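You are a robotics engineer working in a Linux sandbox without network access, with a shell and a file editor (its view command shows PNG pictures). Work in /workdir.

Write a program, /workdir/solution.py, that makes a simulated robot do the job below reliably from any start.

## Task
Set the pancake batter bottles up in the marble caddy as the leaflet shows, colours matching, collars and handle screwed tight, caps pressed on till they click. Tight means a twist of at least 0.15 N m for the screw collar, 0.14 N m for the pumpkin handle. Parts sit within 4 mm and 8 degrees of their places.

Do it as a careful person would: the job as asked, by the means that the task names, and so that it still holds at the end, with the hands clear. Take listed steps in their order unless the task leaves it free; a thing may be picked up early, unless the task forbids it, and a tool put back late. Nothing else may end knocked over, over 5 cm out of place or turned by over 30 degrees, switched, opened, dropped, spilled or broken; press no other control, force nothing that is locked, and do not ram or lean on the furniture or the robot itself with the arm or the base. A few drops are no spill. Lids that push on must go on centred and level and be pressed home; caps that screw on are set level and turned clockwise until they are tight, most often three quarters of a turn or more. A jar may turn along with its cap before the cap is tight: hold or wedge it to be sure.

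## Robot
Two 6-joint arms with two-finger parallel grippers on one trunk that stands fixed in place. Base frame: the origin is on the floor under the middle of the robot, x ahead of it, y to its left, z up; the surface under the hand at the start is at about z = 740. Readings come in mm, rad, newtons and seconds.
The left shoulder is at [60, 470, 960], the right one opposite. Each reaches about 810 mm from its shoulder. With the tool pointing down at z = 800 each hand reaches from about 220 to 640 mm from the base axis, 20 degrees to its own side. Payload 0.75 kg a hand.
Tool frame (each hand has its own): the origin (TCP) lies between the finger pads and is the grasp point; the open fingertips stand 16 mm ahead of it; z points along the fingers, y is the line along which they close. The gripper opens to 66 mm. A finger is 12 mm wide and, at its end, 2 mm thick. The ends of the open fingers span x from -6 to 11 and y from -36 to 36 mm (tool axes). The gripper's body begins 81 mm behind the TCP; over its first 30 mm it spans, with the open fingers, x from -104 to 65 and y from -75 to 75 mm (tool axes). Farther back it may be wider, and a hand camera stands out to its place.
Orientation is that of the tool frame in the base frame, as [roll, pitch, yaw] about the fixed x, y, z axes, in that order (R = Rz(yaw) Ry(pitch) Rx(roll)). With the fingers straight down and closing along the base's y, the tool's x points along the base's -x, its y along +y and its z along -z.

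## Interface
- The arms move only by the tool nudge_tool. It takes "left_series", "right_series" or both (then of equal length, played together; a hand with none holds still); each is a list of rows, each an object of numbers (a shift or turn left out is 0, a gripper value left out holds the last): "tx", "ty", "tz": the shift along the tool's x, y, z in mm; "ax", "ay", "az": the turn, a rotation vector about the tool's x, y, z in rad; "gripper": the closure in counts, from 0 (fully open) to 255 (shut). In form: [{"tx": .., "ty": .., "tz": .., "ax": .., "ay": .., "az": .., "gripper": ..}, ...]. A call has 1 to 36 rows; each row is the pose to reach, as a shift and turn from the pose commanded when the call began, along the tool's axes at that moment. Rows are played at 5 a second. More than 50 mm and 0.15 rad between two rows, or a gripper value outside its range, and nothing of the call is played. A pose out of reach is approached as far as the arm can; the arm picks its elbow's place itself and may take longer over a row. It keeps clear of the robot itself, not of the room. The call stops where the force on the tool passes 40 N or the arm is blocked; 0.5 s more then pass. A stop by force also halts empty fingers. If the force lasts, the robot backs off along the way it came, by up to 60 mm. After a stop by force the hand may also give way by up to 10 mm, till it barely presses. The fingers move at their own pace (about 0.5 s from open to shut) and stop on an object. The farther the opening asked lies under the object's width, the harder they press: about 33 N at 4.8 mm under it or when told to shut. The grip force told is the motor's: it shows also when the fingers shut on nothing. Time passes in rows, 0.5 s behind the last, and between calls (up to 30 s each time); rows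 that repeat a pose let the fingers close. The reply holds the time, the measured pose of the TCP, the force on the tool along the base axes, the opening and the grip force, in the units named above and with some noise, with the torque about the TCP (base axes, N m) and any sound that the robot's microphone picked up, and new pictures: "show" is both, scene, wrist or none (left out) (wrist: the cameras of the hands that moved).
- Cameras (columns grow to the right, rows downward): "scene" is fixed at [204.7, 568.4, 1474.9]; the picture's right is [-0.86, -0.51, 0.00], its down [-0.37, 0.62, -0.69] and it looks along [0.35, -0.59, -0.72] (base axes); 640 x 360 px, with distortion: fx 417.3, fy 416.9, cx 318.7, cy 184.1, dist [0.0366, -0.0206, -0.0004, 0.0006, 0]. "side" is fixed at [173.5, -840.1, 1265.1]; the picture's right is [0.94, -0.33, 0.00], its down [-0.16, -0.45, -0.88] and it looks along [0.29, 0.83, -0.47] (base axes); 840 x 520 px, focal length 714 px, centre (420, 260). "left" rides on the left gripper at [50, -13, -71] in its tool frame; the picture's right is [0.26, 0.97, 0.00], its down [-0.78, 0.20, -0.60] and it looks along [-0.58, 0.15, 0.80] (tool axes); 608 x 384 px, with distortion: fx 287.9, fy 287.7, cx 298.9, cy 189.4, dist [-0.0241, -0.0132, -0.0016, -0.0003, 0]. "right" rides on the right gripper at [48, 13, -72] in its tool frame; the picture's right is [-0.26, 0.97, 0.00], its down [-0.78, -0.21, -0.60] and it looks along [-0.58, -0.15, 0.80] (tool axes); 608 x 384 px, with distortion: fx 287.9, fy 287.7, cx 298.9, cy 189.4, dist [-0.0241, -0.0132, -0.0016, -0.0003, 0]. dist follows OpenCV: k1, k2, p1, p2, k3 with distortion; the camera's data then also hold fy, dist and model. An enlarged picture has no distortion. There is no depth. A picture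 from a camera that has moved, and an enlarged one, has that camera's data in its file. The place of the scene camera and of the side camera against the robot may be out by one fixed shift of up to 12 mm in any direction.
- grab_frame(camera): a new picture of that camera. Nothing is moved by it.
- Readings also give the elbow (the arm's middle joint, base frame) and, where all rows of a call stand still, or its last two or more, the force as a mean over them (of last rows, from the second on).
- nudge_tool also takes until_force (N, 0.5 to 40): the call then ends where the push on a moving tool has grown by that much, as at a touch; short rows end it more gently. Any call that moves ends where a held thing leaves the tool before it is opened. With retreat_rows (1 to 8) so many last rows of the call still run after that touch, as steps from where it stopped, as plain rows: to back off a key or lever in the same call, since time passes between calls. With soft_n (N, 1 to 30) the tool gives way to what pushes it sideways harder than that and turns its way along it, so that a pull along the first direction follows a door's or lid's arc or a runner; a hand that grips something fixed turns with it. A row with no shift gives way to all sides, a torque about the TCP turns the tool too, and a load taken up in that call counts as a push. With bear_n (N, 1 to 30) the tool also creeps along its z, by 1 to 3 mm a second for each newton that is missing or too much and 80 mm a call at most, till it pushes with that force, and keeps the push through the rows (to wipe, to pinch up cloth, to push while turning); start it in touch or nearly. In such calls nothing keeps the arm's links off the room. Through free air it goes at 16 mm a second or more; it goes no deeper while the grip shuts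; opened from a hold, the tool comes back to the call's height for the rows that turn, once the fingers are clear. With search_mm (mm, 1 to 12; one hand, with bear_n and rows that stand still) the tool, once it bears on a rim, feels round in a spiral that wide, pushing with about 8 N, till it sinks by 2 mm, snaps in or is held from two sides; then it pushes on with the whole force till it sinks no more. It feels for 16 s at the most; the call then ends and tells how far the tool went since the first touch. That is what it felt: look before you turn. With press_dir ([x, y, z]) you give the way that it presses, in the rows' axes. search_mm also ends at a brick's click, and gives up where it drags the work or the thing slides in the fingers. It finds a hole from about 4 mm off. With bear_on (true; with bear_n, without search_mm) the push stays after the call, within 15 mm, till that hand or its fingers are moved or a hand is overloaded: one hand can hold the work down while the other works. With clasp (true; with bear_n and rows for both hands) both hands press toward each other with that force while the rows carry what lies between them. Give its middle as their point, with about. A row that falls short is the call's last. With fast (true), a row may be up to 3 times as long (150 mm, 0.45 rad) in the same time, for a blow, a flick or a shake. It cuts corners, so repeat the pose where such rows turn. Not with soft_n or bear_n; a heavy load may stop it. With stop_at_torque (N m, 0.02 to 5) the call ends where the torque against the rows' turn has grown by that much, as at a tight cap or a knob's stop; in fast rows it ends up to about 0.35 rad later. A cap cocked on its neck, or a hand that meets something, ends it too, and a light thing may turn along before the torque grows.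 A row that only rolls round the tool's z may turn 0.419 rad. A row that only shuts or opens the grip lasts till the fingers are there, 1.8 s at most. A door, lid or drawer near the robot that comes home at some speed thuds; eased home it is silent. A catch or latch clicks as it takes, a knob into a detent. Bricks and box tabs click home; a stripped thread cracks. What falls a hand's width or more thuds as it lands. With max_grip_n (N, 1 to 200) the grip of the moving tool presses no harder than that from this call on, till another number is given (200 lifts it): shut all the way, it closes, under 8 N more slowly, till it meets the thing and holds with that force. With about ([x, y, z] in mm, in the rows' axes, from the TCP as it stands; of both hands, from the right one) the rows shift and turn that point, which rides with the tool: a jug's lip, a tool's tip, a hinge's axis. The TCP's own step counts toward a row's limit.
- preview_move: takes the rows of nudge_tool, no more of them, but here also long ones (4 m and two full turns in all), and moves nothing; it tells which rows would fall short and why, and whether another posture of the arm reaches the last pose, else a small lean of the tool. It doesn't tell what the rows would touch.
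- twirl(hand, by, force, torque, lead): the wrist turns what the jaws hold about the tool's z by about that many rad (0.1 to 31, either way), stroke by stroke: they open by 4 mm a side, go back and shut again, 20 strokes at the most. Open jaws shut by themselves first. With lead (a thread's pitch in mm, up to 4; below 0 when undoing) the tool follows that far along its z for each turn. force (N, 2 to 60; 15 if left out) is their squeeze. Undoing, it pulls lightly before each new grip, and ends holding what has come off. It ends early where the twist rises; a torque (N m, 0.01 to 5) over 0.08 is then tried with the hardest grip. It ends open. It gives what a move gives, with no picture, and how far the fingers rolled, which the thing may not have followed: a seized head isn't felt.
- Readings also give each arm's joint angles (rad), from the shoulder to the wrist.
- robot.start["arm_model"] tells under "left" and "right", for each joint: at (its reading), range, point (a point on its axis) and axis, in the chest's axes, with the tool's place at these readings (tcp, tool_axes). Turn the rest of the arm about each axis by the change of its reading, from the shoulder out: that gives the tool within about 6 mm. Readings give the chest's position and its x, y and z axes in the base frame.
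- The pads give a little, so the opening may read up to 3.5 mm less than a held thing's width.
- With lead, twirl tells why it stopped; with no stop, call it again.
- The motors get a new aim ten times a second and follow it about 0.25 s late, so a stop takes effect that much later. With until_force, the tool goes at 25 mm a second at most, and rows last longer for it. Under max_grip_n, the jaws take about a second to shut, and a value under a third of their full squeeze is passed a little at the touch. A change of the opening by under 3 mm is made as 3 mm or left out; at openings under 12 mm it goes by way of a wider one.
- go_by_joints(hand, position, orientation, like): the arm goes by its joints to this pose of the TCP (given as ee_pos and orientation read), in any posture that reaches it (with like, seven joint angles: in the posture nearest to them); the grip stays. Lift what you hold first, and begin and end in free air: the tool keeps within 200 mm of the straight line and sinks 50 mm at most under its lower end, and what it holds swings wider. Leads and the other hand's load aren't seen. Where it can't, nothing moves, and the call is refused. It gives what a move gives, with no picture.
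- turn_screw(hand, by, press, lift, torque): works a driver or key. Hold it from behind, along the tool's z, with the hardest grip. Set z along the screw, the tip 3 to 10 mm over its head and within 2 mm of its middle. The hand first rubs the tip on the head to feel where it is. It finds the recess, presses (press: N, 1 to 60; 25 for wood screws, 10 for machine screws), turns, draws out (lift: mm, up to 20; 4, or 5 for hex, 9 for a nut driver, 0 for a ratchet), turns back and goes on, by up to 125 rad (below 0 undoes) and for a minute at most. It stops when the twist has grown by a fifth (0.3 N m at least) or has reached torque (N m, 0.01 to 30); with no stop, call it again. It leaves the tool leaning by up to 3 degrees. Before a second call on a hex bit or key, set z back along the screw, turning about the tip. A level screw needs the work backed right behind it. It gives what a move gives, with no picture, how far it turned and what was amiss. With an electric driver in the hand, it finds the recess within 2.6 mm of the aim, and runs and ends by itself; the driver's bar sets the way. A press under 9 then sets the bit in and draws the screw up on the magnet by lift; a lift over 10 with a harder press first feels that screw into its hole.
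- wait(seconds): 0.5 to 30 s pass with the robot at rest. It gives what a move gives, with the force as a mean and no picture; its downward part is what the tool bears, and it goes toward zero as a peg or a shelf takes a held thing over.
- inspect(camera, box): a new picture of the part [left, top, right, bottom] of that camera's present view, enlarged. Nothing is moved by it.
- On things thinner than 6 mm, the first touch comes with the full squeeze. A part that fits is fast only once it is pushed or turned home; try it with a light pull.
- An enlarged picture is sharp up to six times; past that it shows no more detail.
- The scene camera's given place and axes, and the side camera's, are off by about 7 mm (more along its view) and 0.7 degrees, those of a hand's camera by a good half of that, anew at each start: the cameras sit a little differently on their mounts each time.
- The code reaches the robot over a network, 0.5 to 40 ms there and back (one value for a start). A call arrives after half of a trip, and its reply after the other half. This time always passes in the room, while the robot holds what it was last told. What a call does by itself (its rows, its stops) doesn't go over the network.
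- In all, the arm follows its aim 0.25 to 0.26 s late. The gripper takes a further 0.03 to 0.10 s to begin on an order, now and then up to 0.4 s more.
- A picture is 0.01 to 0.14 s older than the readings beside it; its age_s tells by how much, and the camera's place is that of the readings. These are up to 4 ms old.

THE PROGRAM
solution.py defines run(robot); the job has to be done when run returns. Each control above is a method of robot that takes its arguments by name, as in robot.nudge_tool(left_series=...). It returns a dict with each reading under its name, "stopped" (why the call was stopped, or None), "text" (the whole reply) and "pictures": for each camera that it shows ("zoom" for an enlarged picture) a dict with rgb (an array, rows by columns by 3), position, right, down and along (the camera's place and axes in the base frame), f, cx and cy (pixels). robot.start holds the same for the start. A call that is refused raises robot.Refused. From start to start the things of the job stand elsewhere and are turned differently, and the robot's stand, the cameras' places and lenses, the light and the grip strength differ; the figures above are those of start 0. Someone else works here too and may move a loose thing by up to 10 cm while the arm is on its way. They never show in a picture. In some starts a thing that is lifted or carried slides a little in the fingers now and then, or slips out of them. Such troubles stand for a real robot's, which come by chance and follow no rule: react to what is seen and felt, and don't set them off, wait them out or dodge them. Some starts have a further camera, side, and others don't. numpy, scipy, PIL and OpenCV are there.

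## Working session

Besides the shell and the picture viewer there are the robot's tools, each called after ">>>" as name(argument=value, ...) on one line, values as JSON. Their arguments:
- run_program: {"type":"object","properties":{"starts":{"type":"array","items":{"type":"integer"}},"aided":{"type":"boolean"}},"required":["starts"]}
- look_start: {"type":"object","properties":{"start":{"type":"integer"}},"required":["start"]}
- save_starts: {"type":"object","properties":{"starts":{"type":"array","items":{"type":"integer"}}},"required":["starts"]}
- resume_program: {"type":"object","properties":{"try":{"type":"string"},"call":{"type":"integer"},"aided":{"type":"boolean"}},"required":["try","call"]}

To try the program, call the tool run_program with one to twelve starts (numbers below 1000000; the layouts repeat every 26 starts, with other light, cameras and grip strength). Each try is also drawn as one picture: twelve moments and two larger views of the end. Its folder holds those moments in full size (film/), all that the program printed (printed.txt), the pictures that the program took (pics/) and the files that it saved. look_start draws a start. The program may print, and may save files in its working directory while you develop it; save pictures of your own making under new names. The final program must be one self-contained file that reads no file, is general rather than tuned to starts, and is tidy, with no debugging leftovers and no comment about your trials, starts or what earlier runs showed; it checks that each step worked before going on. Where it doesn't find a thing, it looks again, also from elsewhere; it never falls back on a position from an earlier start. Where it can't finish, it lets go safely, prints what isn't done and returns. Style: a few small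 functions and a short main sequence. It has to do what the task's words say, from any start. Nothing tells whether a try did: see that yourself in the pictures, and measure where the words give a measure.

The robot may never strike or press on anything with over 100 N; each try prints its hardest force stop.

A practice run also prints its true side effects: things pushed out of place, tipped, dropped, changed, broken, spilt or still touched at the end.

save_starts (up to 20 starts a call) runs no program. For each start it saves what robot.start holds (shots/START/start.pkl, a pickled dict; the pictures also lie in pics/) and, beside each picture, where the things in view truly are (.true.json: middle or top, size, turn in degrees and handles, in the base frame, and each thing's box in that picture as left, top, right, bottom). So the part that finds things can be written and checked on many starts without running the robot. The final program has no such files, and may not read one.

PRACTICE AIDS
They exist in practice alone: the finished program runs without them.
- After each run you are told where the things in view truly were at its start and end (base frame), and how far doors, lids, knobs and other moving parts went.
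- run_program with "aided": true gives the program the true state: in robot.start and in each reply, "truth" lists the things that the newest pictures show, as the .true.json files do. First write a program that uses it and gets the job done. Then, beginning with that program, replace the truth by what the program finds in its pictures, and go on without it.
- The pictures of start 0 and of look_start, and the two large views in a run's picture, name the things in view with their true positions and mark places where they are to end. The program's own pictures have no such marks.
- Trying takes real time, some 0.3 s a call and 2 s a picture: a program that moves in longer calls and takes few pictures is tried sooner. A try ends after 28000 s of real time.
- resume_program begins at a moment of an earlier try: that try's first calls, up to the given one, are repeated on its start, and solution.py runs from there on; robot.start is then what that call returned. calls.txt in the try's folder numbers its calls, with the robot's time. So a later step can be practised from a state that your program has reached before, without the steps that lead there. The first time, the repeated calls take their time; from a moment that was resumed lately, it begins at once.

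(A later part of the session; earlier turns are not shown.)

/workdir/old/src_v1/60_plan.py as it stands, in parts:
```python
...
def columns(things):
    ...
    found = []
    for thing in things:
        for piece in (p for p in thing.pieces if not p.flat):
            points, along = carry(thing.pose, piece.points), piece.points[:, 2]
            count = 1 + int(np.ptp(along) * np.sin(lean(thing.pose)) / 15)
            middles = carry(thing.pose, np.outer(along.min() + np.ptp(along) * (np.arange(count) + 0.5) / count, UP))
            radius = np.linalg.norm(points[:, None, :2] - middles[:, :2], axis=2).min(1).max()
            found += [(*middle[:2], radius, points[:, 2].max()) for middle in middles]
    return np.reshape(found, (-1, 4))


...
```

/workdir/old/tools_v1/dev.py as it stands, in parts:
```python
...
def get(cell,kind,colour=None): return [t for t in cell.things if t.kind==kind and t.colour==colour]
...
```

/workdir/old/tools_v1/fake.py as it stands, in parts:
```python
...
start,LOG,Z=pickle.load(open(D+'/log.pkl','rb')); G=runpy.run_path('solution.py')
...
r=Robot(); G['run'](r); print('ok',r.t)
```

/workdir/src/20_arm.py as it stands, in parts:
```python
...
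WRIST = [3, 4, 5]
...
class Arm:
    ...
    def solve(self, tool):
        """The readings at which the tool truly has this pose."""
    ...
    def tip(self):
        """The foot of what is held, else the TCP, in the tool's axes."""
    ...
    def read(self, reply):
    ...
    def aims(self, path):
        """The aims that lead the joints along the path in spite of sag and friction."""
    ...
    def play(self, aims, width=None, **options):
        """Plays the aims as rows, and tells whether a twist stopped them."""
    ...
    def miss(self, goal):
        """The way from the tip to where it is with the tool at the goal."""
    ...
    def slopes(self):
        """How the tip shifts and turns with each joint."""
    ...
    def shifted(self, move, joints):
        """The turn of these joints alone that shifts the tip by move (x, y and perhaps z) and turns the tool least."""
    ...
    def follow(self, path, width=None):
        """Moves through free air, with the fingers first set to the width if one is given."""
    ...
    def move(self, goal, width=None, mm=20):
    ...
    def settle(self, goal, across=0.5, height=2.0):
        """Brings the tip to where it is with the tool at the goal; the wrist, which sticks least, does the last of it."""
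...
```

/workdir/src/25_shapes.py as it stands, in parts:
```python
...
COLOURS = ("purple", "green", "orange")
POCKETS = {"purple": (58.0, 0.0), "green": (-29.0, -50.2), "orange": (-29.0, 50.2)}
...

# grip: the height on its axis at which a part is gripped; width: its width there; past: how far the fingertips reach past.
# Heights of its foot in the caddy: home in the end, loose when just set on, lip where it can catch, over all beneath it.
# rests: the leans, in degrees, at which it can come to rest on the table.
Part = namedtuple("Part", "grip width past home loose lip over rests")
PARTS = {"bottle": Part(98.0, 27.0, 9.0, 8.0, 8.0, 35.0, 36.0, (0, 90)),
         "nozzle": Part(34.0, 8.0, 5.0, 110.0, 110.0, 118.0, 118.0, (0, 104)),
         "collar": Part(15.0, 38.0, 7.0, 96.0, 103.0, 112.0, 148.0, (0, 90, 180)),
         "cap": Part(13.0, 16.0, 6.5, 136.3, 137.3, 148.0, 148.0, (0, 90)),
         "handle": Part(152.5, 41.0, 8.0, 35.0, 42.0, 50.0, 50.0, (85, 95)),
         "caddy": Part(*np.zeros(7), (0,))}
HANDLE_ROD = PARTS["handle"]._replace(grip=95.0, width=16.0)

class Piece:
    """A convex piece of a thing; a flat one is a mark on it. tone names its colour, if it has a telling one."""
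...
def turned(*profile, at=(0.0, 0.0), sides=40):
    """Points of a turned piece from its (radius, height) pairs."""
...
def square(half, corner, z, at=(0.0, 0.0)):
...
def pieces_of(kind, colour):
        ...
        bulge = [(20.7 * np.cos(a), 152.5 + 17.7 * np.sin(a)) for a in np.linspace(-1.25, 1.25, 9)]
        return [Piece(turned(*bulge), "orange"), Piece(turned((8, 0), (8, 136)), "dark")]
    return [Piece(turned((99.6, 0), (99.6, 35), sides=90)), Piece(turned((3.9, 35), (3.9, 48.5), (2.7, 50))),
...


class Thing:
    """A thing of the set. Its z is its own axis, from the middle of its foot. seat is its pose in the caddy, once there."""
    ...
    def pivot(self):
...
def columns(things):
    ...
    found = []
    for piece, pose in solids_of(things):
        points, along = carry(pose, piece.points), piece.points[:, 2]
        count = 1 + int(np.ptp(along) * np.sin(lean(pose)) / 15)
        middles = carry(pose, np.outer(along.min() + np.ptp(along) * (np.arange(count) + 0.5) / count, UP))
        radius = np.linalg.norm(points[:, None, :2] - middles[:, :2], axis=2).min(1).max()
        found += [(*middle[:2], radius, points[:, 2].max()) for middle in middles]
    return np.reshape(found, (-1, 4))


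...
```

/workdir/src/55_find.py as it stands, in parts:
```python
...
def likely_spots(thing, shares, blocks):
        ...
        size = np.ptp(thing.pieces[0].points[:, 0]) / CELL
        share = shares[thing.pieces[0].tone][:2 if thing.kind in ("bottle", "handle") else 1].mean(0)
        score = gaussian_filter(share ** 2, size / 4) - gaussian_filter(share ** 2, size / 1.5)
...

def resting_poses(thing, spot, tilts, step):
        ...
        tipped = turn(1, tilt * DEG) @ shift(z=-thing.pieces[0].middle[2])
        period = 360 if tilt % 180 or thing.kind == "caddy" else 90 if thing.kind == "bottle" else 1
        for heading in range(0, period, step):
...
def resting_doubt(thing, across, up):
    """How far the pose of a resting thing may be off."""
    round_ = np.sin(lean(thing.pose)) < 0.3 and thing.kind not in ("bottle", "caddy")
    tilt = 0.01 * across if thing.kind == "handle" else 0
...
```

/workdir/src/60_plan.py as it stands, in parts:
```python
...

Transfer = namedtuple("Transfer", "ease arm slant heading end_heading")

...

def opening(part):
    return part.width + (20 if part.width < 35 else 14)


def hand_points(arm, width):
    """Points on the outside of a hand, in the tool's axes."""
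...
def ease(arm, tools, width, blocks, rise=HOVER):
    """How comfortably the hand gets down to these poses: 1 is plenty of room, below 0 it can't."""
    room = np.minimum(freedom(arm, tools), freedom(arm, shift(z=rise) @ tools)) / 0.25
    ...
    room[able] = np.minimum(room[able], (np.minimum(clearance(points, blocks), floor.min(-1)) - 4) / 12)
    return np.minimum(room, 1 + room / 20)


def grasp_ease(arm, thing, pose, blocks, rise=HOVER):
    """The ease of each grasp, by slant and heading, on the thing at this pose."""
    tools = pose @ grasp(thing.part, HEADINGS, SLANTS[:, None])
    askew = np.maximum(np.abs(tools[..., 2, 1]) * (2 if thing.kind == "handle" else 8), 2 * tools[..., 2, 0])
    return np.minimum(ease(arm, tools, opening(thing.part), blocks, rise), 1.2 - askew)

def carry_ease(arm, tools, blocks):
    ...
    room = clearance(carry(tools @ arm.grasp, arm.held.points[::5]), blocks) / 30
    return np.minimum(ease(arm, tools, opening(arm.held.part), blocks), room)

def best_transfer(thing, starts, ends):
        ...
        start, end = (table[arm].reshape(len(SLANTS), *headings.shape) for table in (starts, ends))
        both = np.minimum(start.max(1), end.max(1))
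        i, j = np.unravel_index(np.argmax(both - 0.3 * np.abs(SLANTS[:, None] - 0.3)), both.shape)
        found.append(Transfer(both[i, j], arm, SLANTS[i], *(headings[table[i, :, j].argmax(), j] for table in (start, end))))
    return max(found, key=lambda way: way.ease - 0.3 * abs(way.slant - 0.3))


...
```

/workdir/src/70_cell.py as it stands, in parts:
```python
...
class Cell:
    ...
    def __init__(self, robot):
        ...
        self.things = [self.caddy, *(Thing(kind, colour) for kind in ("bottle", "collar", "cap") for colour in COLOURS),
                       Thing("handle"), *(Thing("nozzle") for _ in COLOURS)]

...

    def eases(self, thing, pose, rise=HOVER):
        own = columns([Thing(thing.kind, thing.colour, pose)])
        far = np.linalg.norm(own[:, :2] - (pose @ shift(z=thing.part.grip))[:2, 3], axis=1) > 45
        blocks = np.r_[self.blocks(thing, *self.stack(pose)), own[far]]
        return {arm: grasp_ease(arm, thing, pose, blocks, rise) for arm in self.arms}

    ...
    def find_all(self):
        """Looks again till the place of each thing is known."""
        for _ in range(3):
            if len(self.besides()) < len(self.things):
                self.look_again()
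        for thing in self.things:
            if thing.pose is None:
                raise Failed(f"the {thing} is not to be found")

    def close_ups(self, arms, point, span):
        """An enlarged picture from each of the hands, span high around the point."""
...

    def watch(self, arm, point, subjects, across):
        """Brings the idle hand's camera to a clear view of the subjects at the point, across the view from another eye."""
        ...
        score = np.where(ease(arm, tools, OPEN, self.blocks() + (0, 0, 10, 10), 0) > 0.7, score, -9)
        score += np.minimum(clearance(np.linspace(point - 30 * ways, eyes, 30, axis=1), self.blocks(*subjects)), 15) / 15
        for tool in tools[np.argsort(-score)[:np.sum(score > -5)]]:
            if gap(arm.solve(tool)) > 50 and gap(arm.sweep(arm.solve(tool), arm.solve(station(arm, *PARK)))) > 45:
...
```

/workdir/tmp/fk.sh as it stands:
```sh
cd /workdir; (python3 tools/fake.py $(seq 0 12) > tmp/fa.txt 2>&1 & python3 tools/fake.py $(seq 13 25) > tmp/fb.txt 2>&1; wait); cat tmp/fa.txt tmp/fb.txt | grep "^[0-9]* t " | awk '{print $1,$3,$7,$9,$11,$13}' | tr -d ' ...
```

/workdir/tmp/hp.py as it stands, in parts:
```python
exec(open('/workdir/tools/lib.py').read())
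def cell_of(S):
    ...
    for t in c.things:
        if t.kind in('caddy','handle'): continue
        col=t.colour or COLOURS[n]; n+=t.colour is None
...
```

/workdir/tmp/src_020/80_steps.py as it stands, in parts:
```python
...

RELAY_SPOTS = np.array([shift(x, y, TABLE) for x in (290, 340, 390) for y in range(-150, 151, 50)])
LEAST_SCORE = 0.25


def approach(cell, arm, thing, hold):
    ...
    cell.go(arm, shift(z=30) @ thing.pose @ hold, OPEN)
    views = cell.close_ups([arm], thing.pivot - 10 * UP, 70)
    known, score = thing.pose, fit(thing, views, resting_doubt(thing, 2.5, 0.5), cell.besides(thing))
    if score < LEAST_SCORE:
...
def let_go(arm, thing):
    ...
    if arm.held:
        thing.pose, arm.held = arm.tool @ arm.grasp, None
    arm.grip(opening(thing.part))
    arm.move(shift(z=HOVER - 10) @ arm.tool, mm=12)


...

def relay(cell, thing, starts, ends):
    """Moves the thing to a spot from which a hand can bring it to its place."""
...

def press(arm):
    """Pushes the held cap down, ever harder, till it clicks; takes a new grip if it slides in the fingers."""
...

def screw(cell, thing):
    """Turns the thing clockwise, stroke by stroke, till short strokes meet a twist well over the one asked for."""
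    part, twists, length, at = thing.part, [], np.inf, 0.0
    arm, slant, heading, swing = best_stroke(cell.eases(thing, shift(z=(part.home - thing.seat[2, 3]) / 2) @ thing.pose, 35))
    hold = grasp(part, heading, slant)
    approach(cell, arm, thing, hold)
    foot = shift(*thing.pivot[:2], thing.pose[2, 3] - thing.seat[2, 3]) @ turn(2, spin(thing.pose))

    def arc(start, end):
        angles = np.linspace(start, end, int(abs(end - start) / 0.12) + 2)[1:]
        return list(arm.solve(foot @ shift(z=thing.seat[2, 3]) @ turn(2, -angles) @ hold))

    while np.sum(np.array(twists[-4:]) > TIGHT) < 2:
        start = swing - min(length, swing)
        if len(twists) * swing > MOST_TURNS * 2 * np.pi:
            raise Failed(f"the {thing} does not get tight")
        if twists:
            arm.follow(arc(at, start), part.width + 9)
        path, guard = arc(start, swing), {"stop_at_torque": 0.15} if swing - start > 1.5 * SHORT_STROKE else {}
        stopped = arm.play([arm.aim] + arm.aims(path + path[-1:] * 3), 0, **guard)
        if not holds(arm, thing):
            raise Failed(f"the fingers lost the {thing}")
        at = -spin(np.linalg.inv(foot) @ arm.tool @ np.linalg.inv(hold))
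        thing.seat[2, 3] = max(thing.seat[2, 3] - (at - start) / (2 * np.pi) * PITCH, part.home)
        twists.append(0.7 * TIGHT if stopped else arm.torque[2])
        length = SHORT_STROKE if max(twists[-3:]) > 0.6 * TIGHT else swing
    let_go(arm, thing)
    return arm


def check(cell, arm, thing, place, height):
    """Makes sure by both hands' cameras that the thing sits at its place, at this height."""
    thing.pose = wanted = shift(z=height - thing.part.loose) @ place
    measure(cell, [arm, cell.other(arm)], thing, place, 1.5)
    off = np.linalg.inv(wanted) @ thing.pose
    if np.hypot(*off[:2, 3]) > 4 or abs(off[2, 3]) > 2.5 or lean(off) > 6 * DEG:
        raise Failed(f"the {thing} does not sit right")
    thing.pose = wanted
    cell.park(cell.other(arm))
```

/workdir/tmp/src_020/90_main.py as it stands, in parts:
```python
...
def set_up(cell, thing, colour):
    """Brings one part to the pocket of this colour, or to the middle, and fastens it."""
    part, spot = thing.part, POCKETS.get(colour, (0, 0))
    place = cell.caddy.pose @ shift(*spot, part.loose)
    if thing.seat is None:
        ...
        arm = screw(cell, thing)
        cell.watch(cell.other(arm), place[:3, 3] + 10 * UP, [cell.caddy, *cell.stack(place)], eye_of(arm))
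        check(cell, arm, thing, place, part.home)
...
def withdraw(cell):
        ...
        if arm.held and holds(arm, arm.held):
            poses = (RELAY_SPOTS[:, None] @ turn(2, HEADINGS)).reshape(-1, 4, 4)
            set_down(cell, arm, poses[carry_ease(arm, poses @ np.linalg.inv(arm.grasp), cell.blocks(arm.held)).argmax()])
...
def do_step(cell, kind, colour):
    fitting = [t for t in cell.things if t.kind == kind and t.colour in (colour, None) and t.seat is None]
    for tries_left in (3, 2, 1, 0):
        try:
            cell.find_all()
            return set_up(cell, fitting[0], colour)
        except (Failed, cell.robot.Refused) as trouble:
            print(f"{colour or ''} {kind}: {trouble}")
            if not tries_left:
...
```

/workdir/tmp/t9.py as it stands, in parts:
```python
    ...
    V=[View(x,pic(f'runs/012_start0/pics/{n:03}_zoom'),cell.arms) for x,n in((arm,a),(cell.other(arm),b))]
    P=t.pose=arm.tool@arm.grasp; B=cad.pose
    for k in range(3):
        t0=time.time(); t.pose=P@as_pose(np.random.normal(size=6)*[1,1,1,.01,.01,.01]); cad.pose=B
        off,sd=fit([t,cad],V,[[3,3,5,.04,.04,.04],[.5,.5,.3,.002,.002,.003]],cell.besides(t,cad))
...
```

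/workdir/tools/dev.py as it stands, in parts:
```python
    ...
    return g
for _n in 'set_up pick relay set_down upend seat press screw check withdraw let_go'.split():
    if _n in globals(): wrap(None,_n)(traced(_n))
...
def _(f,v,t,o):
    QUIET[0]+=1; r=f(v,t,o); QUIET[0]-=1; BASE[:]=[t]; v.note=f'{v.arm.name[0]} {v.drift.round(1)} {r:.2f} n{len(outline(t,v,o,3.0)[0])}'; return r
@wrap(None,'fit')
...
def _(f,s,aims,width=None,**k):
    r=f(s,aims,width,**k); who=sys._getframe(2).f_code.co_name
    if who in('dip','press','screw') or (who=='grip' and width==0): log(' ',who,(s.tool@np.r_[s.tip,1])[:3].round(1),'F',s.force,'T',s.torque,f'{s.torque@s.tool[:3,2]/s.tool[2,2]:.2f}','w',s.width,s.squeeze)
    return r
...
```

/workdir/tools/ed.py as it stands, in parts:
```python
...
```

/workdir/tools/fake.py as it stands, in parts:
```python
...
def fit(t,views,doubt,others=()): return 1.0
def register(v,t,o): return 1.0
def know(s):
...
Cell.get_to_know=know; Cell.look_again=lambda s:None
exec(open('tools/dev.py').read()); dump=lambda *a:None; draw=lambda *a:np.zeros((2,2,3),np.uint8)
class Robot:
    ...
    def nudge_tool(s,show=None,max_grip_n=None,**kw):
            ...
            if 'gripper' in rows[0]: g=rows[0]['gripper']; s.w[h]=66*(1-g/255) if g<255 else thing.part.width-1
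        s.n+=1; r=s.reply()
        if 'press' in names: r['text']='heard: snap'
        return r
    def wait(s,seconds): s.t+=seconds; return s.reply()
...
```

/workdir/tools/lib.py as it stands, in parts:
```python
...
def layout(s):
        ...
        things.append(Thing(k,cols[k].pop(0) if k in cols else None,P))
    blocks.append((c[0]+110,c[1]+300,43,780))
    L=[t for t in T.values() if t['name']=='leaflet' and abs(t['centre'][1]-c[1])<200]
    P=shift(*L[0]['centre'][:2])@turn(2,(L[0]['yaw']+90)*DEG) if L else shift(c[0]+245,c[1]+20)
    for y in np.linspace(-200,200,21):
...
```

View /workdir/tmp/m.png

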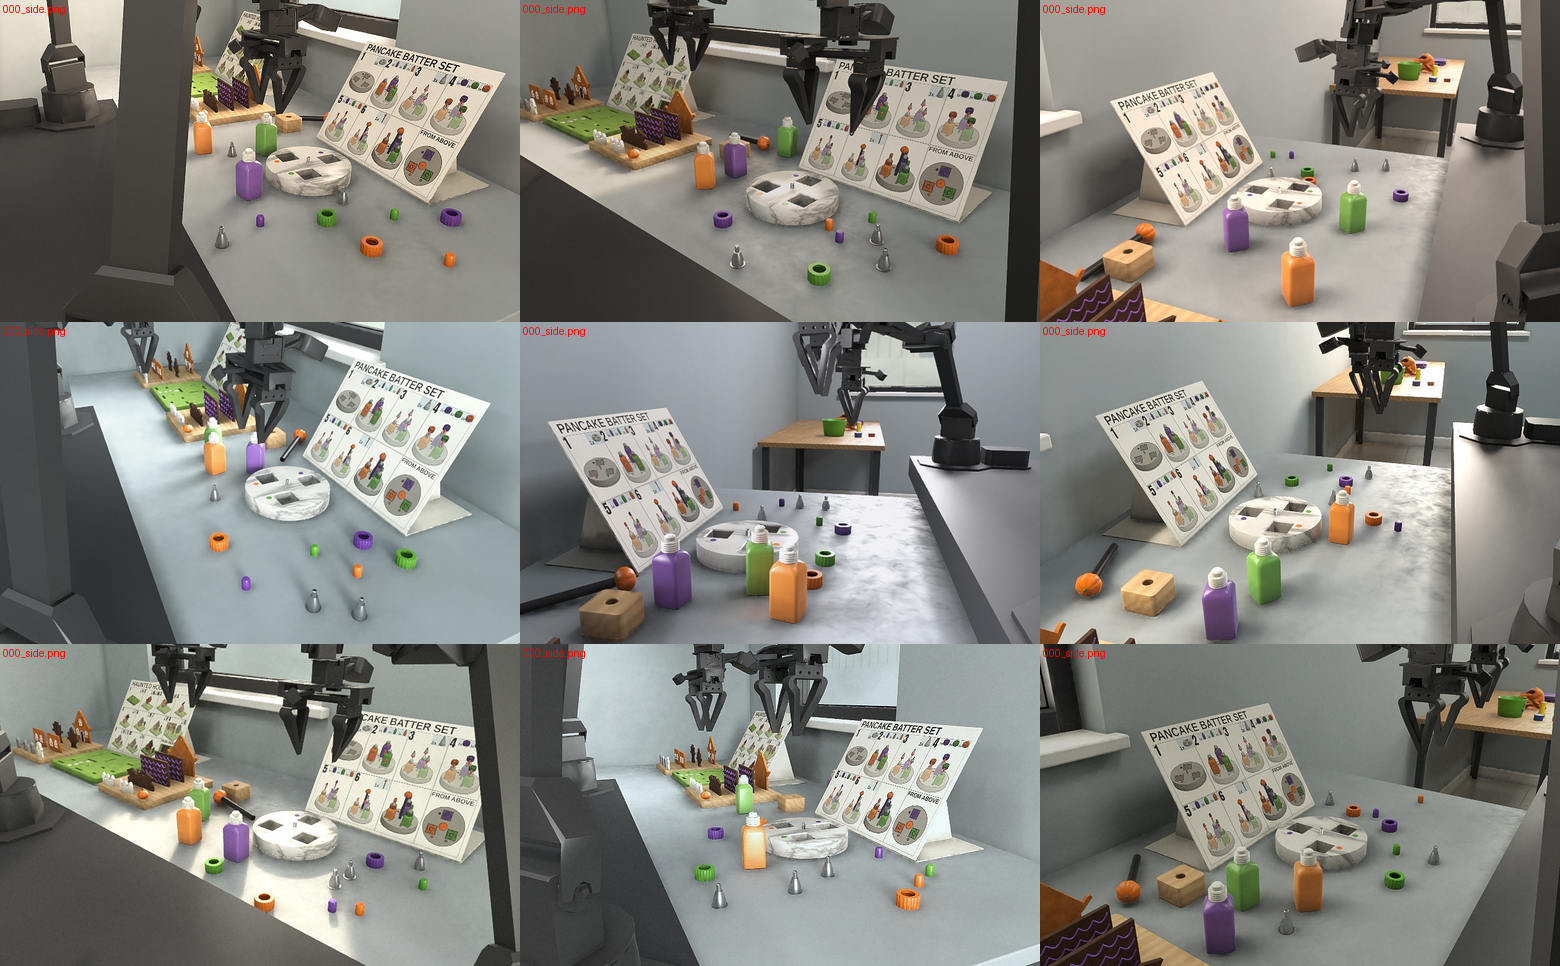

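```bash
cd /workdir; python3 - <<'E'
exec(open('tools/ed.py').read())
sub('tools/lib.py',("blocks.append((c[0]+110,c[1]+300,43,780))","blocks+=[(c[0]+110+x,c[1]+300+y,9,783) for x in np.linspace(-26,26,6) for y in np.linspace(-26,26,6)]"),
("L=[t for t in T.values() if t['name']=='leaflet' and abs(t['centre'][1]-c[1])<200]","L=[t for t in T.values() if t['name']=='leaflet' and abs(t['centre'][1]-c[1])<200]"),
("shift(c[0]+245,c[1]+20)","shift(c[0]+248,c[1]-38)"))
E
cat > tmp/hp2.py <<'E'
__name__='x'; exec(open('/workdir/tmp/hp.py').read())
S2=np.arange(20,165,5)*DEG
for S in (1,5,8,20,22,24,9,16,14,2,6):
    c=cell_of(S); h=[t for t in c.things if t.kind=='handle'][0]; arm=c.arms[0]; out=[]
    for g,w in((152.5,41),(118,16),(95,16),(70,16),(45,16),(20,16)):
        part=h.part._replace(grip=g,width=w,past=5 if w>20 else 4); op=w+12 if w>20 else 30
        own=columns([h]); far=np.linalg.norm(own[:,:2]-(h.pose@shift(z=g))[:2,3],axis=1)>(45 if w>20 else 1e3); 
        blocks=np.r_[c.blocks(h),own[far]]
        if w<20: blocks=np.r_[blocks,[[*(h.pose@shift(z=152.5))[:2,3],20,781]]]
        tools=h.pose@grasp(part,HEADINGS,S2[:,None]); fr=np.minimum(freedom(arm,tools),freedom(arm,shift(z=35)@tools)); ok=fr>-0.05
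        if not ok.any(): out.append(f'{g:.0f}: -'); continue
        T=tools[ok]; hand=hand_points(arm,op); P=carry(T,hand); tip=P[:,hand[:,2]>0,2].min(1)-TABLE; rest=P[:,hand[:,2]<=0,2].min(1)-TABLE; cl=clearance(P,blocks)
        sc=np.min([(fr[ok]+.05)/.15,tip/5,rest/12,cl/12],0); k=sc.argmax()
        out.append(f'{g:.0f}: {sc[k]:.1f} (f{fr[ok][k]:.2f} t{tip[k]:.0f} c{cl[k]:.0f} y{np.degrees(np.arcsin(abs(T[k,2,1]))):.0f})')
    print(S,*out)
E
python3 tmp/hp2.py; grep -h "^ *leaflet\|leaflet" shots/*/pics/*.true.json | head -0; python3 - <<'E'
import json,glob
for i in range(26):
    T={}
    for f in glob.glob(f'/workdir/shots/{i}/pics/*.true.json'):
        for t in json.load(open(f))['things']: T[(t['name'],tuple(t['centre']))]=t
    c=[t for t in T.values() if t['name']=='marble caddy'][0]['centre']
    L=[((t['centre'][0]-c[0],t['centre'][1]-c[1]),t['yaw']) for t in T.values() if t['name']=='leaflet']
    if L: print(i,L,end='; ')
E
```

```text
1 152: 0.0 (f-0.02 t0 c2 y30) 118: 0.3 (f0.01 t6 c3 y20) 95: 0.2 (f-0.02 t6 c2 y15) 70: 0.6 (f0.07 t6 c7 y0) 45: 0.5 (f0.11 t5 c6 y0) 20: 0.7 (f0.07 t3 c13 y0)
5 152: 0.1 (f-0.02 t4 c1 y25) 118: 0.5 (f0.04 t4 c6 y30) 95: 0.3 (f0.02 t2 c4 y30) 70: 0.3 (f0.05 t1 c6 y30) 45: -0.1 (f0.03 t-1 c24 y30) 20: -0.6 (f0.00 t-3 c15 y30)
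8 152: -0.4 (f0.00 t1 c-5 y30) 118: -0.2 (f-0.02 t4 c-2 y30) 95: -0.1 (f-0.01 t3 c-2 y30) 70: 0.0 (f0.03 t0 c0 y30) 45: -0.1 (f0.04 t-1 c4 y30) 20: -0.6 (f0.04 t-3 c26 y30)
20 152: -0.3 (f-0.01 t1 c-4 y30) 118: 0.2 (f0.04 t6 c2 y20) 95: 0.4 (f0.01 t3 c6 y20) 70: 0.6 (f0.08 t3 c8 y15) 45: 0.5 (f0.02 t3 c21 y10) 20: 0.3 (f0.01 t1 c26 y10)
22 152: 0.1 (f0.07 t2 c2 y30) 118: 0.5 (f0.03 t7 c6 y20) 95: 0.7 (f0.06 t4 c12 y25) 70: 0.2 (f-0.01 t1 c4 y25) 45: -0.5 (f-0.03 t-2 c-5 y30) 20: -1.3 (f-0.04 t-6 c-8 y40)
24 152: 0.4 (f0.02 t2 c5 y25) 118: 0.0 (f-0.04 t4 c0 y30) 95: -0.2 (f-0.04 t0 c-2 y45) 70: -0.7 (f-0.05 t-3 c-2 y50) 45: - 20: -
9 152: 0.1 (f0.15 t1 c2 y30) 118: 1.1 (f0.12 t11 c13 y0) 95: 2.0 (f0.26 t10 c26 y0) 70: 1.9 (f0.31 t9 c31 y0) 45: 1.5 (f0.29 t7 c52 y0) 20: 1.0 (f0.27 t5 c44 y0)
16 152: 0.5 (f0.03 t3 c6 y25) 118: 1.1 (f0.48 t13 c13 y0) 95: 2.0 (f0.47 t10 c28 y0) 70: 1.8 (f0.49 t9 c21 y0) 45: 1.5 (f0.49 t7 c28 y0) 20: 1.0 (f0.49 t5 c59 y0)
14 152: -0.1 (f0.04 t5 c-1 y20) 118: 0.4 (f0.01 t6 c4 y20) 95: 0.1 (f-0.03 t5 c2 y15) 70: -0.4 (f-0.04 t1 c-5 y25) 45: - 20: -
2 152: 1.0 (f0.44 t5 c12 y20) 118: 1.1 (f0.24 t13 c13 y0) 95: 1.7 (f0.35 t8 c20 y10) 70: 1.6 (f0.29 t8 c22 y5) 45: 1.5 (f0.19 t7 c20 y0) 20: 1.0 (f0.16 t5 c29 y0)
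6 152: 1.2 (f0.41 t10 c14 y10) 118: 1.1 (f0.45 t19 c13 y0) 95: 2.2 (f0.40 t17 c27 y15) 70: 2.9 (f0.47 t18 c35 y15) 45: 2.5 (f0.50 t17 c30 y25) 20: 1.1 (f0.46 t14 c13 y55)
0 [((245.0, -41.0), -91.0)]; 8 [((251.0, -36.0), -88.0)]; 12 [((222.0, -6.0), -89.0)]; 
```

```bash
cd /workdir; python3 - <<'E'
exec(open('tools/ed.py').read())
sub('25_shapes.py',
 ('''# grip: the height on its axis at which a part is gripped; width: its width there; past: how far the fingertips reach past.
''','''# grip: the height on its axis at which a part is gripped; width: its width there; opening: that of the fingers round it;
# past: how far the fingertips reach past its axis.
'''),
 ('"grip width past home','"grip width opening past home'),
 ('Part(98.0, 27.0, 9.0,','Part(98.0, 27.0, 47.0, 9.0,'),('Part(34.0, 8.0, 5.0,','Part(34.0, 8.0, 28.0, 5.0,'),
 ('Part(15.0, 38.0, 7.0,','Part(15.0, 38.0, 52.0, 7.0,'),('Part(13.0, 16.0, 6.5,','Part(13.0, 16.0, 36.0, 6.5,'),('Part(152.5, 41.0, 8.0,','Part(152.5, 41.0, 54.0, 8.0,'),
 ('''"caddy": Part(*np.zeros(7), (0,))}
HANDLE_ROD = PARTS["handle"]._replace(grip=95.0, width=16.0)''','''"caddy": Part(*np.zeros(8), (0,)), "block": Part(*np.zeros(8), (0,))}
ROD_GRIPS = [PARTS["handle"]._replace(grip=grip, width=16.0, opening=30.0, past=3 + grip / 40) for grip in range(115, 30, -15)]'''),
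 ('Piece(turned((8, 0), (8, 136)), "dark")]','''Piece(turned(*((8, z) for z in range(0, 137, 34))), "dark")]
    if kind == "block":
        return [Piece(np.r_[square(32, 3, 0), square(32, 3, 40)], "orange"), Piece(turned((9, 40)), "dark")]'''),
 ('''    for piece, pose in solids_of(things):
        points, along = carry(pose, piece.points), piece.points[:, 2]
        count = 1 + int(np.ptp(along) * np.sin(lean(pose)) / 15)
        middles = carry(pose, np.outer(along.min() + np.ptp(along) * (np.arange(count) + 0.5) / count, UP))
        radius = np.linalg.norm(points[:, None, :2] - middles[:, :2], axis=2).min(1).max()
        found += [(*middle[:2], radius, points[:, 2].max()) for middle in middles]
''','''    for thing in things:
        for piece, pose in solids_of([thing]):
            low, high, points = piece.points.min(0), piece.points.max(0), carry(pose, piece.points)
            counts = (5, 5, 1) if thing.kind == "block" else (1, 1, 1 + int((high - low)[2] * np.sin(lean(pose)) / 15))
            middles = carry(pose, low + (high - low) * (np.array(list(np.ndindex(counts))) + 0.5) / counts)
            radius = np.linalg.norm(points[:, None, :2] - middles[:, :2], axis=2).min(1).max()
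            found += [(*middle[:2], radius, points[:, 2].max()) for middle in middles]
'''))
sub('55_find.py',
 ('[:2 if thing.kind in ("bottle", "handle") else 1]','[:1 if thing.kind in ("collar", "cap") else 2]'),
 ('90 if thing.kind == "bottle" else 1','90 if thing.kind in ("bottle", "block") else 1'),
 ('not in ("bottle", "caddy")','not in ("bottle", "caddy", "block")'))
sub('60_plan.py',
 ('''def opening(part):
    return part.width + (20 if part.width < 35 else 14)


''',''),
 ('''    """How comfortably the hand gets down to these poses: 1 is plenty of room, below 0 it can't."""''','''    """How comfortably the hand gets down to these poses: 1 is plenty of room, below 0 it may touch something."""'''),
 ('return np.minimum(room, 1 + room / 20)','return np.where(able, np.minimum(room, 1 + room / 20), -9)'),
 ('''    askew = np.maximum(np.abs(tools[..., 2, 1]) * (2 if thing.kind == "handle" else 8), 2 * tools[..., 2, 0])
    return np.minimum(ease(arm, tools, opening(thing.part), blocks, rise), 1.2 - askew)''',
 '''    rises = tools[..., 2, :3].T
    askew = 2 * np.abs(rises[1]) if lean(pose) > 0.5 else np.max([8 * np.abs(rises[1]), 2 * rises[0], 3 * rises[2] + 2.4], 0)
    return np.minimum(ease(arm, tools, thing.part.opening, blocks, rise), 1.2 - askew.T)'''),
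 ('opening(arm.held.part)','arm.held.part.opening'),
 ('''        both = np.minimum(start.max(1), end.max(1))
        i, j = np.unravel_index(np.argmax(both - 0.3 * np.abs(SLANTS[:, None] - 0.3)), both.shape)
        found.append(Transfer(both[i, j], arm, SLANTS[i], *(headings[table[i, :, j].argmax(), j] for table in (start, end))))
    return max(found, key=lambda way: way.ease - 0.3 * abs(way.slant - 0.3))''',
 '''        both = np.minimum(start.max(1), end.max(1))
        merit = 0.8 * both + 0.1 * (start.max(1) + end.max(1)) - 0.3 * np.abs(SLANTS[:, None] - 0.3) * (lean(thing.pose) < 0.5)
        i, j = np.unravel_index(merit.argmax(), both.shape)
        found.append(Transfer(merit[i, j], both[i, j], arm, SLANTS[i], *(headings[t[i, :, j].argmax(), j] for t in (start, end))))
    return max(found, key=lambda way: way.merit)'''),
 ('"Transfer", "ease arm','"Transfer", "merit ease arm'))
sub('70_cell.py',
 ('''Thing("handle"), *(Thing("nozzle") for _ in COLOURS)]''','''Thing("block"), Thing("handle"), *(Thing("nozzle") for _ in COLOURS)]'''),
 ('''        for _ in range(3):
            if len(self.besides()) < len(self.things):
                self.look_again()
        for thing in self.things:
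            if thing.pose is None:
                raise Failed(f"the {thing} is not to be found")''',
  '''        for tries_left in (3, 2, 1, 0):
            missing = [thing for thing in self.things if thing.pose is None and thing.kind != "block"]
            if missing and not tries_left:
                raise Failed(f"the {missing[0]} is not to be found")
            if missing:
                self.look_again()'''))
s=open('src/80_steps.py').read()
import re
s=s.replace('opening(thing.part)','thing.part.opening').replace('opening(arm.held.part)','arm.held.part.opening')
s=s.replace('RELAY_SPOTS = np.array([shift(x, y, TABLE) for x in (290, 340, 390) for y in range(-150, 151, 50)])\nLEAST_SCORE = 0.25\n','RELAY_SPOTS = [(x, y) for x in (340, 290, 390) for y in (50, -50, 0, 100, -100, 150, -150)]\n')
a=s.index('def relay('); b=s.index('def press(')
s=s[:a]+'''def free_poses(cell, thing):
    """Poses in which the thing can be put on the table, well clear of all else."""
    poses = np.array([pose for spot in RELAY_SPOTS for pose in resting_poses(thing, spot, thing.part.rests[:1], 45)])
    return poses[clearance(carry(poses, thing.points), cell.blocks(thing)) > 25]


def relay(cell, thing, ends):
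    """Moves the thing to a spot from which a hand can bring it to its place. The handle may be taken by its rod for this."""
    part, found = thing.part, []
    grips = {grip: cell.eases(thing, grip, thing.pose) for grip in [*ROD_GRIPS * (thing.kind == "handle"), part]}
    grip = max(grips, key=lambda grip: max(table.max() for table in grips[grip].values()))
    for pose in free_poses(cell, thing):
        second = best_transfer(thing, cell.eases(thing, part, pose), ends)
        if second.ease > 0.15:
            first = best_transfer(thing, grips[grip], cell.eases(thing, grip, pose))
            found.append((first.merit + second.merit, first, pose))
    _, way, pose = max(found, key=lambda each: each[0], default=(0, None, None))
    if not found or way.ease < -0.8:
        raise Failed(f"no way to bring the {thing} to its place")
    thing.part = grip
    pick(cell, way.arm, thing, grasp(grip, way.heading, way.slant))
    set_down(cell, way.arm, end_pose(way, thing, pose))


def entry(cell, thing):
    """The shift from a thing's place to where it is carried first: over it, or for the handle beside a gap between the bottles."""
    gaps = [cell.caddy.pose[:2, :2] @ pocket * -2.3 for pocket in POCKETS.values()]
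    return shift(*min(gaps, key=lambda gap: gap[0]) * (thing.kind == "handle"), thing.part.over - thing.part.loose + 17)


def fetch(cell, thing, place):
    """Takes the thing and holds it near its place; gives the arm, and the place turned to suit it."""
    part = thing.part
    ends, entries = cell.eases(thing, part, place, 10), cell.eases(thing, part, entry(cell, thing) @ place, 10)
    ends = {arm: np.minimum(ends[arm], entries[arm]) for arm in ends}
    for _ in range(3):
        way = best_transfer(thing, cell.eases(thing, part, thing.pose), ends)
        if way.ease > 0.15:
            pick(cell, way.arm, thing, grasp(part, way.heading, way.slant))
            place = end_pose(way, thing, place)
            cell.go(way.arm, entry(cell, thing) @ place @ np.linalg.inv(way.arm.grasp))
            return way.arm, place
        relay(cell, thing, ends)
    raise Failed(f"no way to bring the {thing} to its place")


# ---------------------------------------------------------------- putting together

# Twists in N m: the one that ends a stroke, and the one, as read with the wrist's own friction, that shows a tight thread.
SNUG, TIGHT = 0.15, 0.27
PITCH, MOST_TURNS = 2.0, 8


def eye_of(arm):
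    return (arm.tool @ arm.eye)[:3, 3]


def lip_of(thing, place):
    """The point at which the thing meets what it is to stand on."""
    return place[:3, 3] + (thing.part.lip - thing.part.loose) * UP


def watch(cell, arm, thing, place, across):
    """Brings the other hand's camera to bear on the place, across the view from this arm's camera."""
    cell.watch(cell.other(arm), lip_of(thing, place) + 5 * UP, [thing, cell.caddy, *cell.stack(place)], eye_of(across))


def close_view(cell, arm, thing, place):
    """A close view of the thing over its place, tied to what it is to stand on."""
    base = [t for t in cell.stack(place) if t is not thing] or [cell.caddy]
    tall = np.ptp(thing.points[:, 2])
    span = 90 + 0.7 * tall * (tall > 50)
    view = cell.close_up(arm, lip_of(thing, place) + (span / 2 - 45) * UP, span)
    register(view, joined(*base), cell.besides(*base))
    return view


def measure(cell, arm, thing, place, doubt):
    """Fits the thing, over its place, to views from two sides; gives the error found in the arm's own place."""
    views, drift = [close_view(cell, cell.other(arm), thing, place)], np.eye(4)
    if thing.kind == "handle":
        watch(cell, arm, thing, place, cell.other(arm))
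        views.append(close_view(cell, cell.other(arm), thing, place))
    else:
        views.append(close_view(cell, arm, thing, place))
        drift = shift(*views[1].drift)
    if arm.held:
        thing.pose = drift @ arm.tool @ arm.grasp
    doubts = doubt * np.array([1, 1, 1.5, 0.02, 0.02, 0.02 * (thing.kind == "bottle")])
    if fit(thing, views, doubts, cell.besides(thing)) < LEAST_SCORE:
        raise Failed(f"the {thing} is not to be seen")
    return drift


def align(cell, arm, place, doubt):
    """The tool's pose that has the held thing at its place, by what the cameras see."""
    arm.held.pose = arm.tool @ arm.grasp
    drift = measure(cell, arm, arm.held, place, doubt)
    arm.grasp = np.linalg.inv(drift @ arm.tool) @ arm.held.pose
    return np.linalg.inv(drift) @ place @ np.linalg.inv(arm.grasp)


def lower(arm, step):
    arm.play(arm.aims([arm.q + share * step for share in np.minimum(np.arange(1, 9) / 6, 1)]))


def dip(arm, goal, depth):
    """Lines the tip up by the wrist, then swings it by the shoulder alone through the goal and this much deeper."""
    arc = arm.slopes()[0][:, 1]
    for _ in range(6):
        across = (arm.miss(goal) - arc / arc[2] * arm.miss(goal)[2])[:2]
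        if np.hypot(*across) > 0.5:
            arm.follow([arm.q + arm.shifted(across, WRIST)])
    lower(arm, np.eye(6)[1] * (arm.miss(goal)[2] - depth) / arc[2])


def stir(arm):
    """Leads the tip round a widening spiral and back, so that it finds its way on."""
    angles = np.arange(1, 33) * np.pi / 4
    radii = np.minimum(angles / 3, 20 * (angles[-1] - angles) / np.pi).clip(0, 6)
    arm.play([arm.aim + arm.shifted((r * np.cos(a), r * np.sin(a)), WRIST) for r, a in zip(radii, angles)])


def seat(cell, arm, place):
    """Lowers the held thing into or onto its place."""
    thing, part = arm.held, arm.held.part
    at = lambda height: shift(z=height - part.loose) @ goal
    if thing.kind == "handle":
        outside = entry(cell, thing) @ place
        watch(cell, arm, thing, outside, arm)
        goal = align(cell, arm, outside, 4.0)
        cell.park(cell.other(arm))
        arm.move(goal)
        arm.move(place @ np.linalg.inv(outside) @ goal @ np.eye(4) if False else shift(*(place - outside)[:2, 3]) @ goal, mm=10)
    watch(cell, arm, thing, place, arm)
    goal = align(cell, arm, place, 2.5)
    arm.settle(at(part.over + 10), 2, 4)
    for attempt in range(6):
        arm.settle(at(part.lip + 6), 1.5)
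        if thing.kind == "bottle" or attempt and thing.kind != "handle":
            watch(cell, arm, thing, place, cell.other(arm))
        goal = align(cell, arm, place, 1.0)
        arm.settle(at(part.lip + 6), 2.5, 2.5)
        dip(arm, at(part.lip), 11)
        if arm.miss(at(part.lip - 7))[2] < 0 and thing.kind != "handle":
            stir(arm)
        align(cell, arm, place, 1.5)
        if (thing.pose - place)[2, 3] < part.lip - part.loose - 4.5:
            if thing.kind == "bottle":
                lower(arm, arm.shifted((0, 0, arm.miss(at(part.loose - 2))[2]), [1, *WRIST]))
            return
    arm.move(at(part.over + 15))
    raise Failed(f"the {thing} does not go on")


'''.replace("place @ np.linalg.inv(outside) @ goal @ np.eye(4) if False else ","")+s[b:]
a=s.index('def screw('); 
s=s[:a]+'''def screw(cell, thing):
    """Turns the thing clockwise, stroke by stroke, till it stops a stroke and then stands a twist well over the one asked for."""
    part, at = thing.part, 0.0
    midway = shift(z=(part.home - thing.seat[2, 3]) / 2) @ thing.pose
    arm, slant, heading, swing = best_stroke(cell.eases(thing, part, midway, 35))
    hold = grasp(part, heading, slant)
    approach(cell, arm, thing, hold)
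    foot = shift(*thing.pivot[:2], thing.pose[2, 3] - thing.seat[2, 3]) @ turn(2, spin(thing.pose))

    def arc(start, end):
        angles = np.linspace(start, end, int(abs(end - start) / 0.12) + 2)[1:]
        return list(arm.solve(foot @ shift(z=thing.seat[2, 3]) @ turn(2, -angles) @ hold))

    def stroke(start, end, **guard):
        nonlocal at
        path = arc(start, end)
        stopped = arm.play([arm.aim] + arm.aims(path + path[-1:] * 2), 0, **guard)
        if not holds(arm, thing):
            raise Failed(f"the fingers lost the {thing}")
        at = -spin(np.linalg.inv(foot) @ arm.tool @ np.linalg.inv(hold))
        return stopped

    for _ in range(int(MOST_TURNS * 2 * np.pi / swing)):
        stopped = stroke(0, swing, stop_at_torque=SNUG)
        thing.seat[2, 3] = max(thing.seat[2, 3] - max(at, 0) / (2 * np.pi) * PITCH, part.home)
        arm.follow(arc(at, 0), part.width + 9)
        if stopped:
            for angle in np.arange(0, min(swing, 24 * DEG), 3 * DEG):
                stroke(angle, angle + 3 * DEG)
                if arm.torque[2] > TIGHT:
                    let_go(arm, thing)
                    return arm
            arm.follow(arc(at, 0), part.width + 9)
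    raise Failed(f"the {thing} does not get tight")


def check(cell, arm, thing, place, height):
    """Makes sure by the cameras that the thing sits at its place, at this height."""
    thing.pose = wanted = shift(z=height - thing.part.loose) @ place
    measure(cell, arm, thing, place, 1.5)
    off = np.linalg.inv(wanted) @ thing.pose
    if np.hypot(*off[:2, 3]) > 4 or abs(off[2, 3]) > 2.5 or lean(off) > 6 * DEG:
        raise Failed(f"the {thing} does not sit right")
    thing.pose = wanted
    cell.park(cell.other(arm))


'''
s=s.replace("    views = cell.close_ups([arm], thing.pivot - 10 * UP, 70)\n","    views = [cell.close_up(arm, thing.pivot - 10 * UP, 70)]\n")
s=s.replace('''        thing.pose, arm.held = arm.tool @ arm.grasp, None
    arm.grip(thing.part.opening)
''','''        thing.pose, arm.held = arm.tool @ arm.grasp, None
    arm.grip(thing.part.opening)
    thing.part = PARTS[thing.kind]
''')
open('src/80_steps.py','w').write(s)
s=open('src/70_cell.py').read(); a=s.index('    def close_ups('); b=s.index('    def watch(')
s=s[:a]+'''    def close_up(self, arm, point, span):
        """An enlarged picture from the hand's camera, span high around the point."""
        reply, picture = self.robot.wait(seconds=0.5), self.robot.start["pictures"][arm.name]
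        for each in self.arms:
            each.read(reply)
        size = np.array(picture["rgb"].shape[1::-1])
        seen = carry(np.linalg.inv(arm.tool @ arm.mount @ arm.eye), point[None])[0]
        half = size / 2 * np.clip(span * picture["f"] / seen[2] / size[1], 1 / 6, 1)
        middle = np.clip(seen[:2] / seen[2] * picture["f"] + [picture["cx"], picture["cy"]], half, size - half)
        zoom = self.robot.inspect(camera=arm.name, box=np.r_[middle - half, middle + half].round().astype(int).tolist())
        return View(arm, zoom["pictures"]["zoom"], self.arms)

'''+s[b:]
open('src/70_cell.py','w').write(s)
sub('70_cell.py',
 ('''    def eases(self, thing, pose, rise=HOVER):
        own = columns([Thing(thing.kind, thing.colour, pose)])
        far = np.linalg.norm(own[:, :2] - (pose @ shift(z=thing.part.grip))[:2, 3], axis=1) > 45
        blocks = np.r_[self.blocks(thing, *self.stack(pose)), own[far]]
        return {arm: grasp_ease(arm, thing, pose, blocks, rise) for arm in self.arms}''',
 '''    def eases(self, thing, part, pose, rise=HOVER):
        """Each arm's grasp_ease, with the far end of a lying thing counted as in the way."""
        own = columns([Thing(thing.kind, thing.colour, pose)])
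        far = np.linalg.norm(own[:, :2] - (pose @ shift(z=part.grip))[:2, 3], axis=1) > 45
        blocks = np.r_[self.blocks(thing, *self.stack(pose)), own[far]]
        return {arm: grasp_ease(arm, part, pose, blocks, rise) for arm in self.arms}'''),
 ('''        score += np.minimum(clearance(np.linspace(point - 30 * ways, eyes, 30, axis=1), self.blocks(*subjects)), 15) / 15
''','''        for lowest in (point, point - 35 * UP):
            score += np.minimum(clearance(np.linspace(lowest - 30 * ways, eyes, 30, axis=1), self.blocks(*subjects)), 15) / 25
'''))
sub('60_plan.py',('def grasp_ease(arm, thing, pose, blocks, rise=HOVER):\n    """The ease of each grasp, by slant and heading, on the thing at this pose."""\n    tools = pose @ grasp(thing.part,','def grasp_ease(arm, part, pose, blocks, rise):\n    """The ease of each grasp, by slant and heading, on the part at this pose."""\n    tools = pose @ grasp(part,'),
 ('ease(arm, tools, thing.part.opening, blocks, rise)','ease(arm, tools, part.opening, blocks, rise)'))
sub('90_main.py',
 ('''    part, spot = thing.part, POCKETS.get(colour, (0, 0))
''','''    part = thing.part = PARTS[thing.kind]
    spot = POCKETS.get(colour, (0, 0))
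'''),
 ('cell.watch(cell.other(arm), place[:3, 3] + 10 * UP, [cell.caddy, *cell.stack(place)], eye_of(arm))','watch(cell, arm, thing, place, arm)'),
 ('poses = (RELAY_SPOTS[:, None] @ turn(2, HEADINGS)).reshape(-1, 4, 4)','poses = (free_poses(cell, arm.held)[:, None] @ turn(2, HEADINGS[::2])).reshape(-1, 4, 4)'))
sub('tools/lib.py',("blocks+=[(c[0]+110+x,c[1]+300+y,9,783) for x in np.linspace(-26,26,6) for y in np.linspace(-26,26,6)]","things.append(Thing('block',None,shift(c[0]+110,c[1]+300,740)))"))
sub('tools/dev.py',
 ("r=f(v,t,o); QUIET[0]-=1; BASE[:]=[t]; v.note=f'{v.arm.name[0]} {v.drift.round(1)} {r:.2f} n{len(outline(t,v,o,3.0)[0])}'; return r",
  "P=t.pose\n    try: f(v,t,o)\n    finally: QUIET[0]-=1; t.pose=P; BASE[:]=[t]; v.note=f'{v.arm.name[0]} {v.drift.round(1)} {agreement(t,[v],o)[0]:.2f} n{len(outline(t,v,o,3.0)[0])}'"),
 ("in('dip','press','screw')","in('lower','stir','press','stroke')"),
 ("'set_up pick relay set_down upend seat","'set_up pick relay set_down seat"))
sub('tools/fake.py',("def register(v,t,o): return 1.0","def register(v,t,o): pass"),("r=s.reply()\n        if 'press'","r=s.reply()\n        if 'stop_at_torque' in kw and s.tw>3: r['stopped']='torque'\n        if 'press'"))
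sub('tmp/hp.py',("in('caddy','handle')","in('caddy','handle','block')"))
E
cat > tmp/det4.py <<'E'
exec(open('/workdir/tools/off2.py').read())
rows=[]
for run in sys.argv[1:]:
    c,views=ready(run)
    c.things=[Thing('caddy'),*(Thing(a,k) for a in('bottle','collar') for k in COLOURS),Thing('block'),Thing('handle')]; c.caddy=c.things[0]
    c.locate(views); b,h=c.things[-2:]
    print(run,b.score.round(2),(np.linalg.inv(c.caddy.pose)@b.pose)[:3,3],np.degrees(spin(b.pose)).round(),'handle',h.score.round(2),flush=True)
    ims=[]
    for v in best_views(views,b.pivot,4):
        m=v.project(b.pivot[None]+20*UP)[0]; im=cv2.resize(cv2.getRectSubPix(v.rgb,(121,91),tuple(map(float,m))),None,fx=3,fy=3,interpolation=cv2.INTER_CUBIC)
        for u in (v.project(outline(b,v)[0])-m+(60.5,45.5))*3: cv2.circle(im,tuple(u.astype(int).tolist()),1,(255,0,0),-1)
        ims.append(im)
    rows.append(np.hstack(ims))
cv2.imwrite('tmp/m.png',np.vstack(rows[:3])[...,::-1])
E
python3 tmp/det4.py 020_start{1,8,9,0,4,5,6,11}
```

```text
Traceback (most recent call last):
  File "/workdir/tmp/det4.py", line 4, in <module>
    c,views=ready(run)
            ~~~~~^^^^^
  File "<string>", line 11, in ready
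  File "<string>", line 7, in sv
TypeError: Part.__new__() missing 1 required positional argument: 'rests'
```

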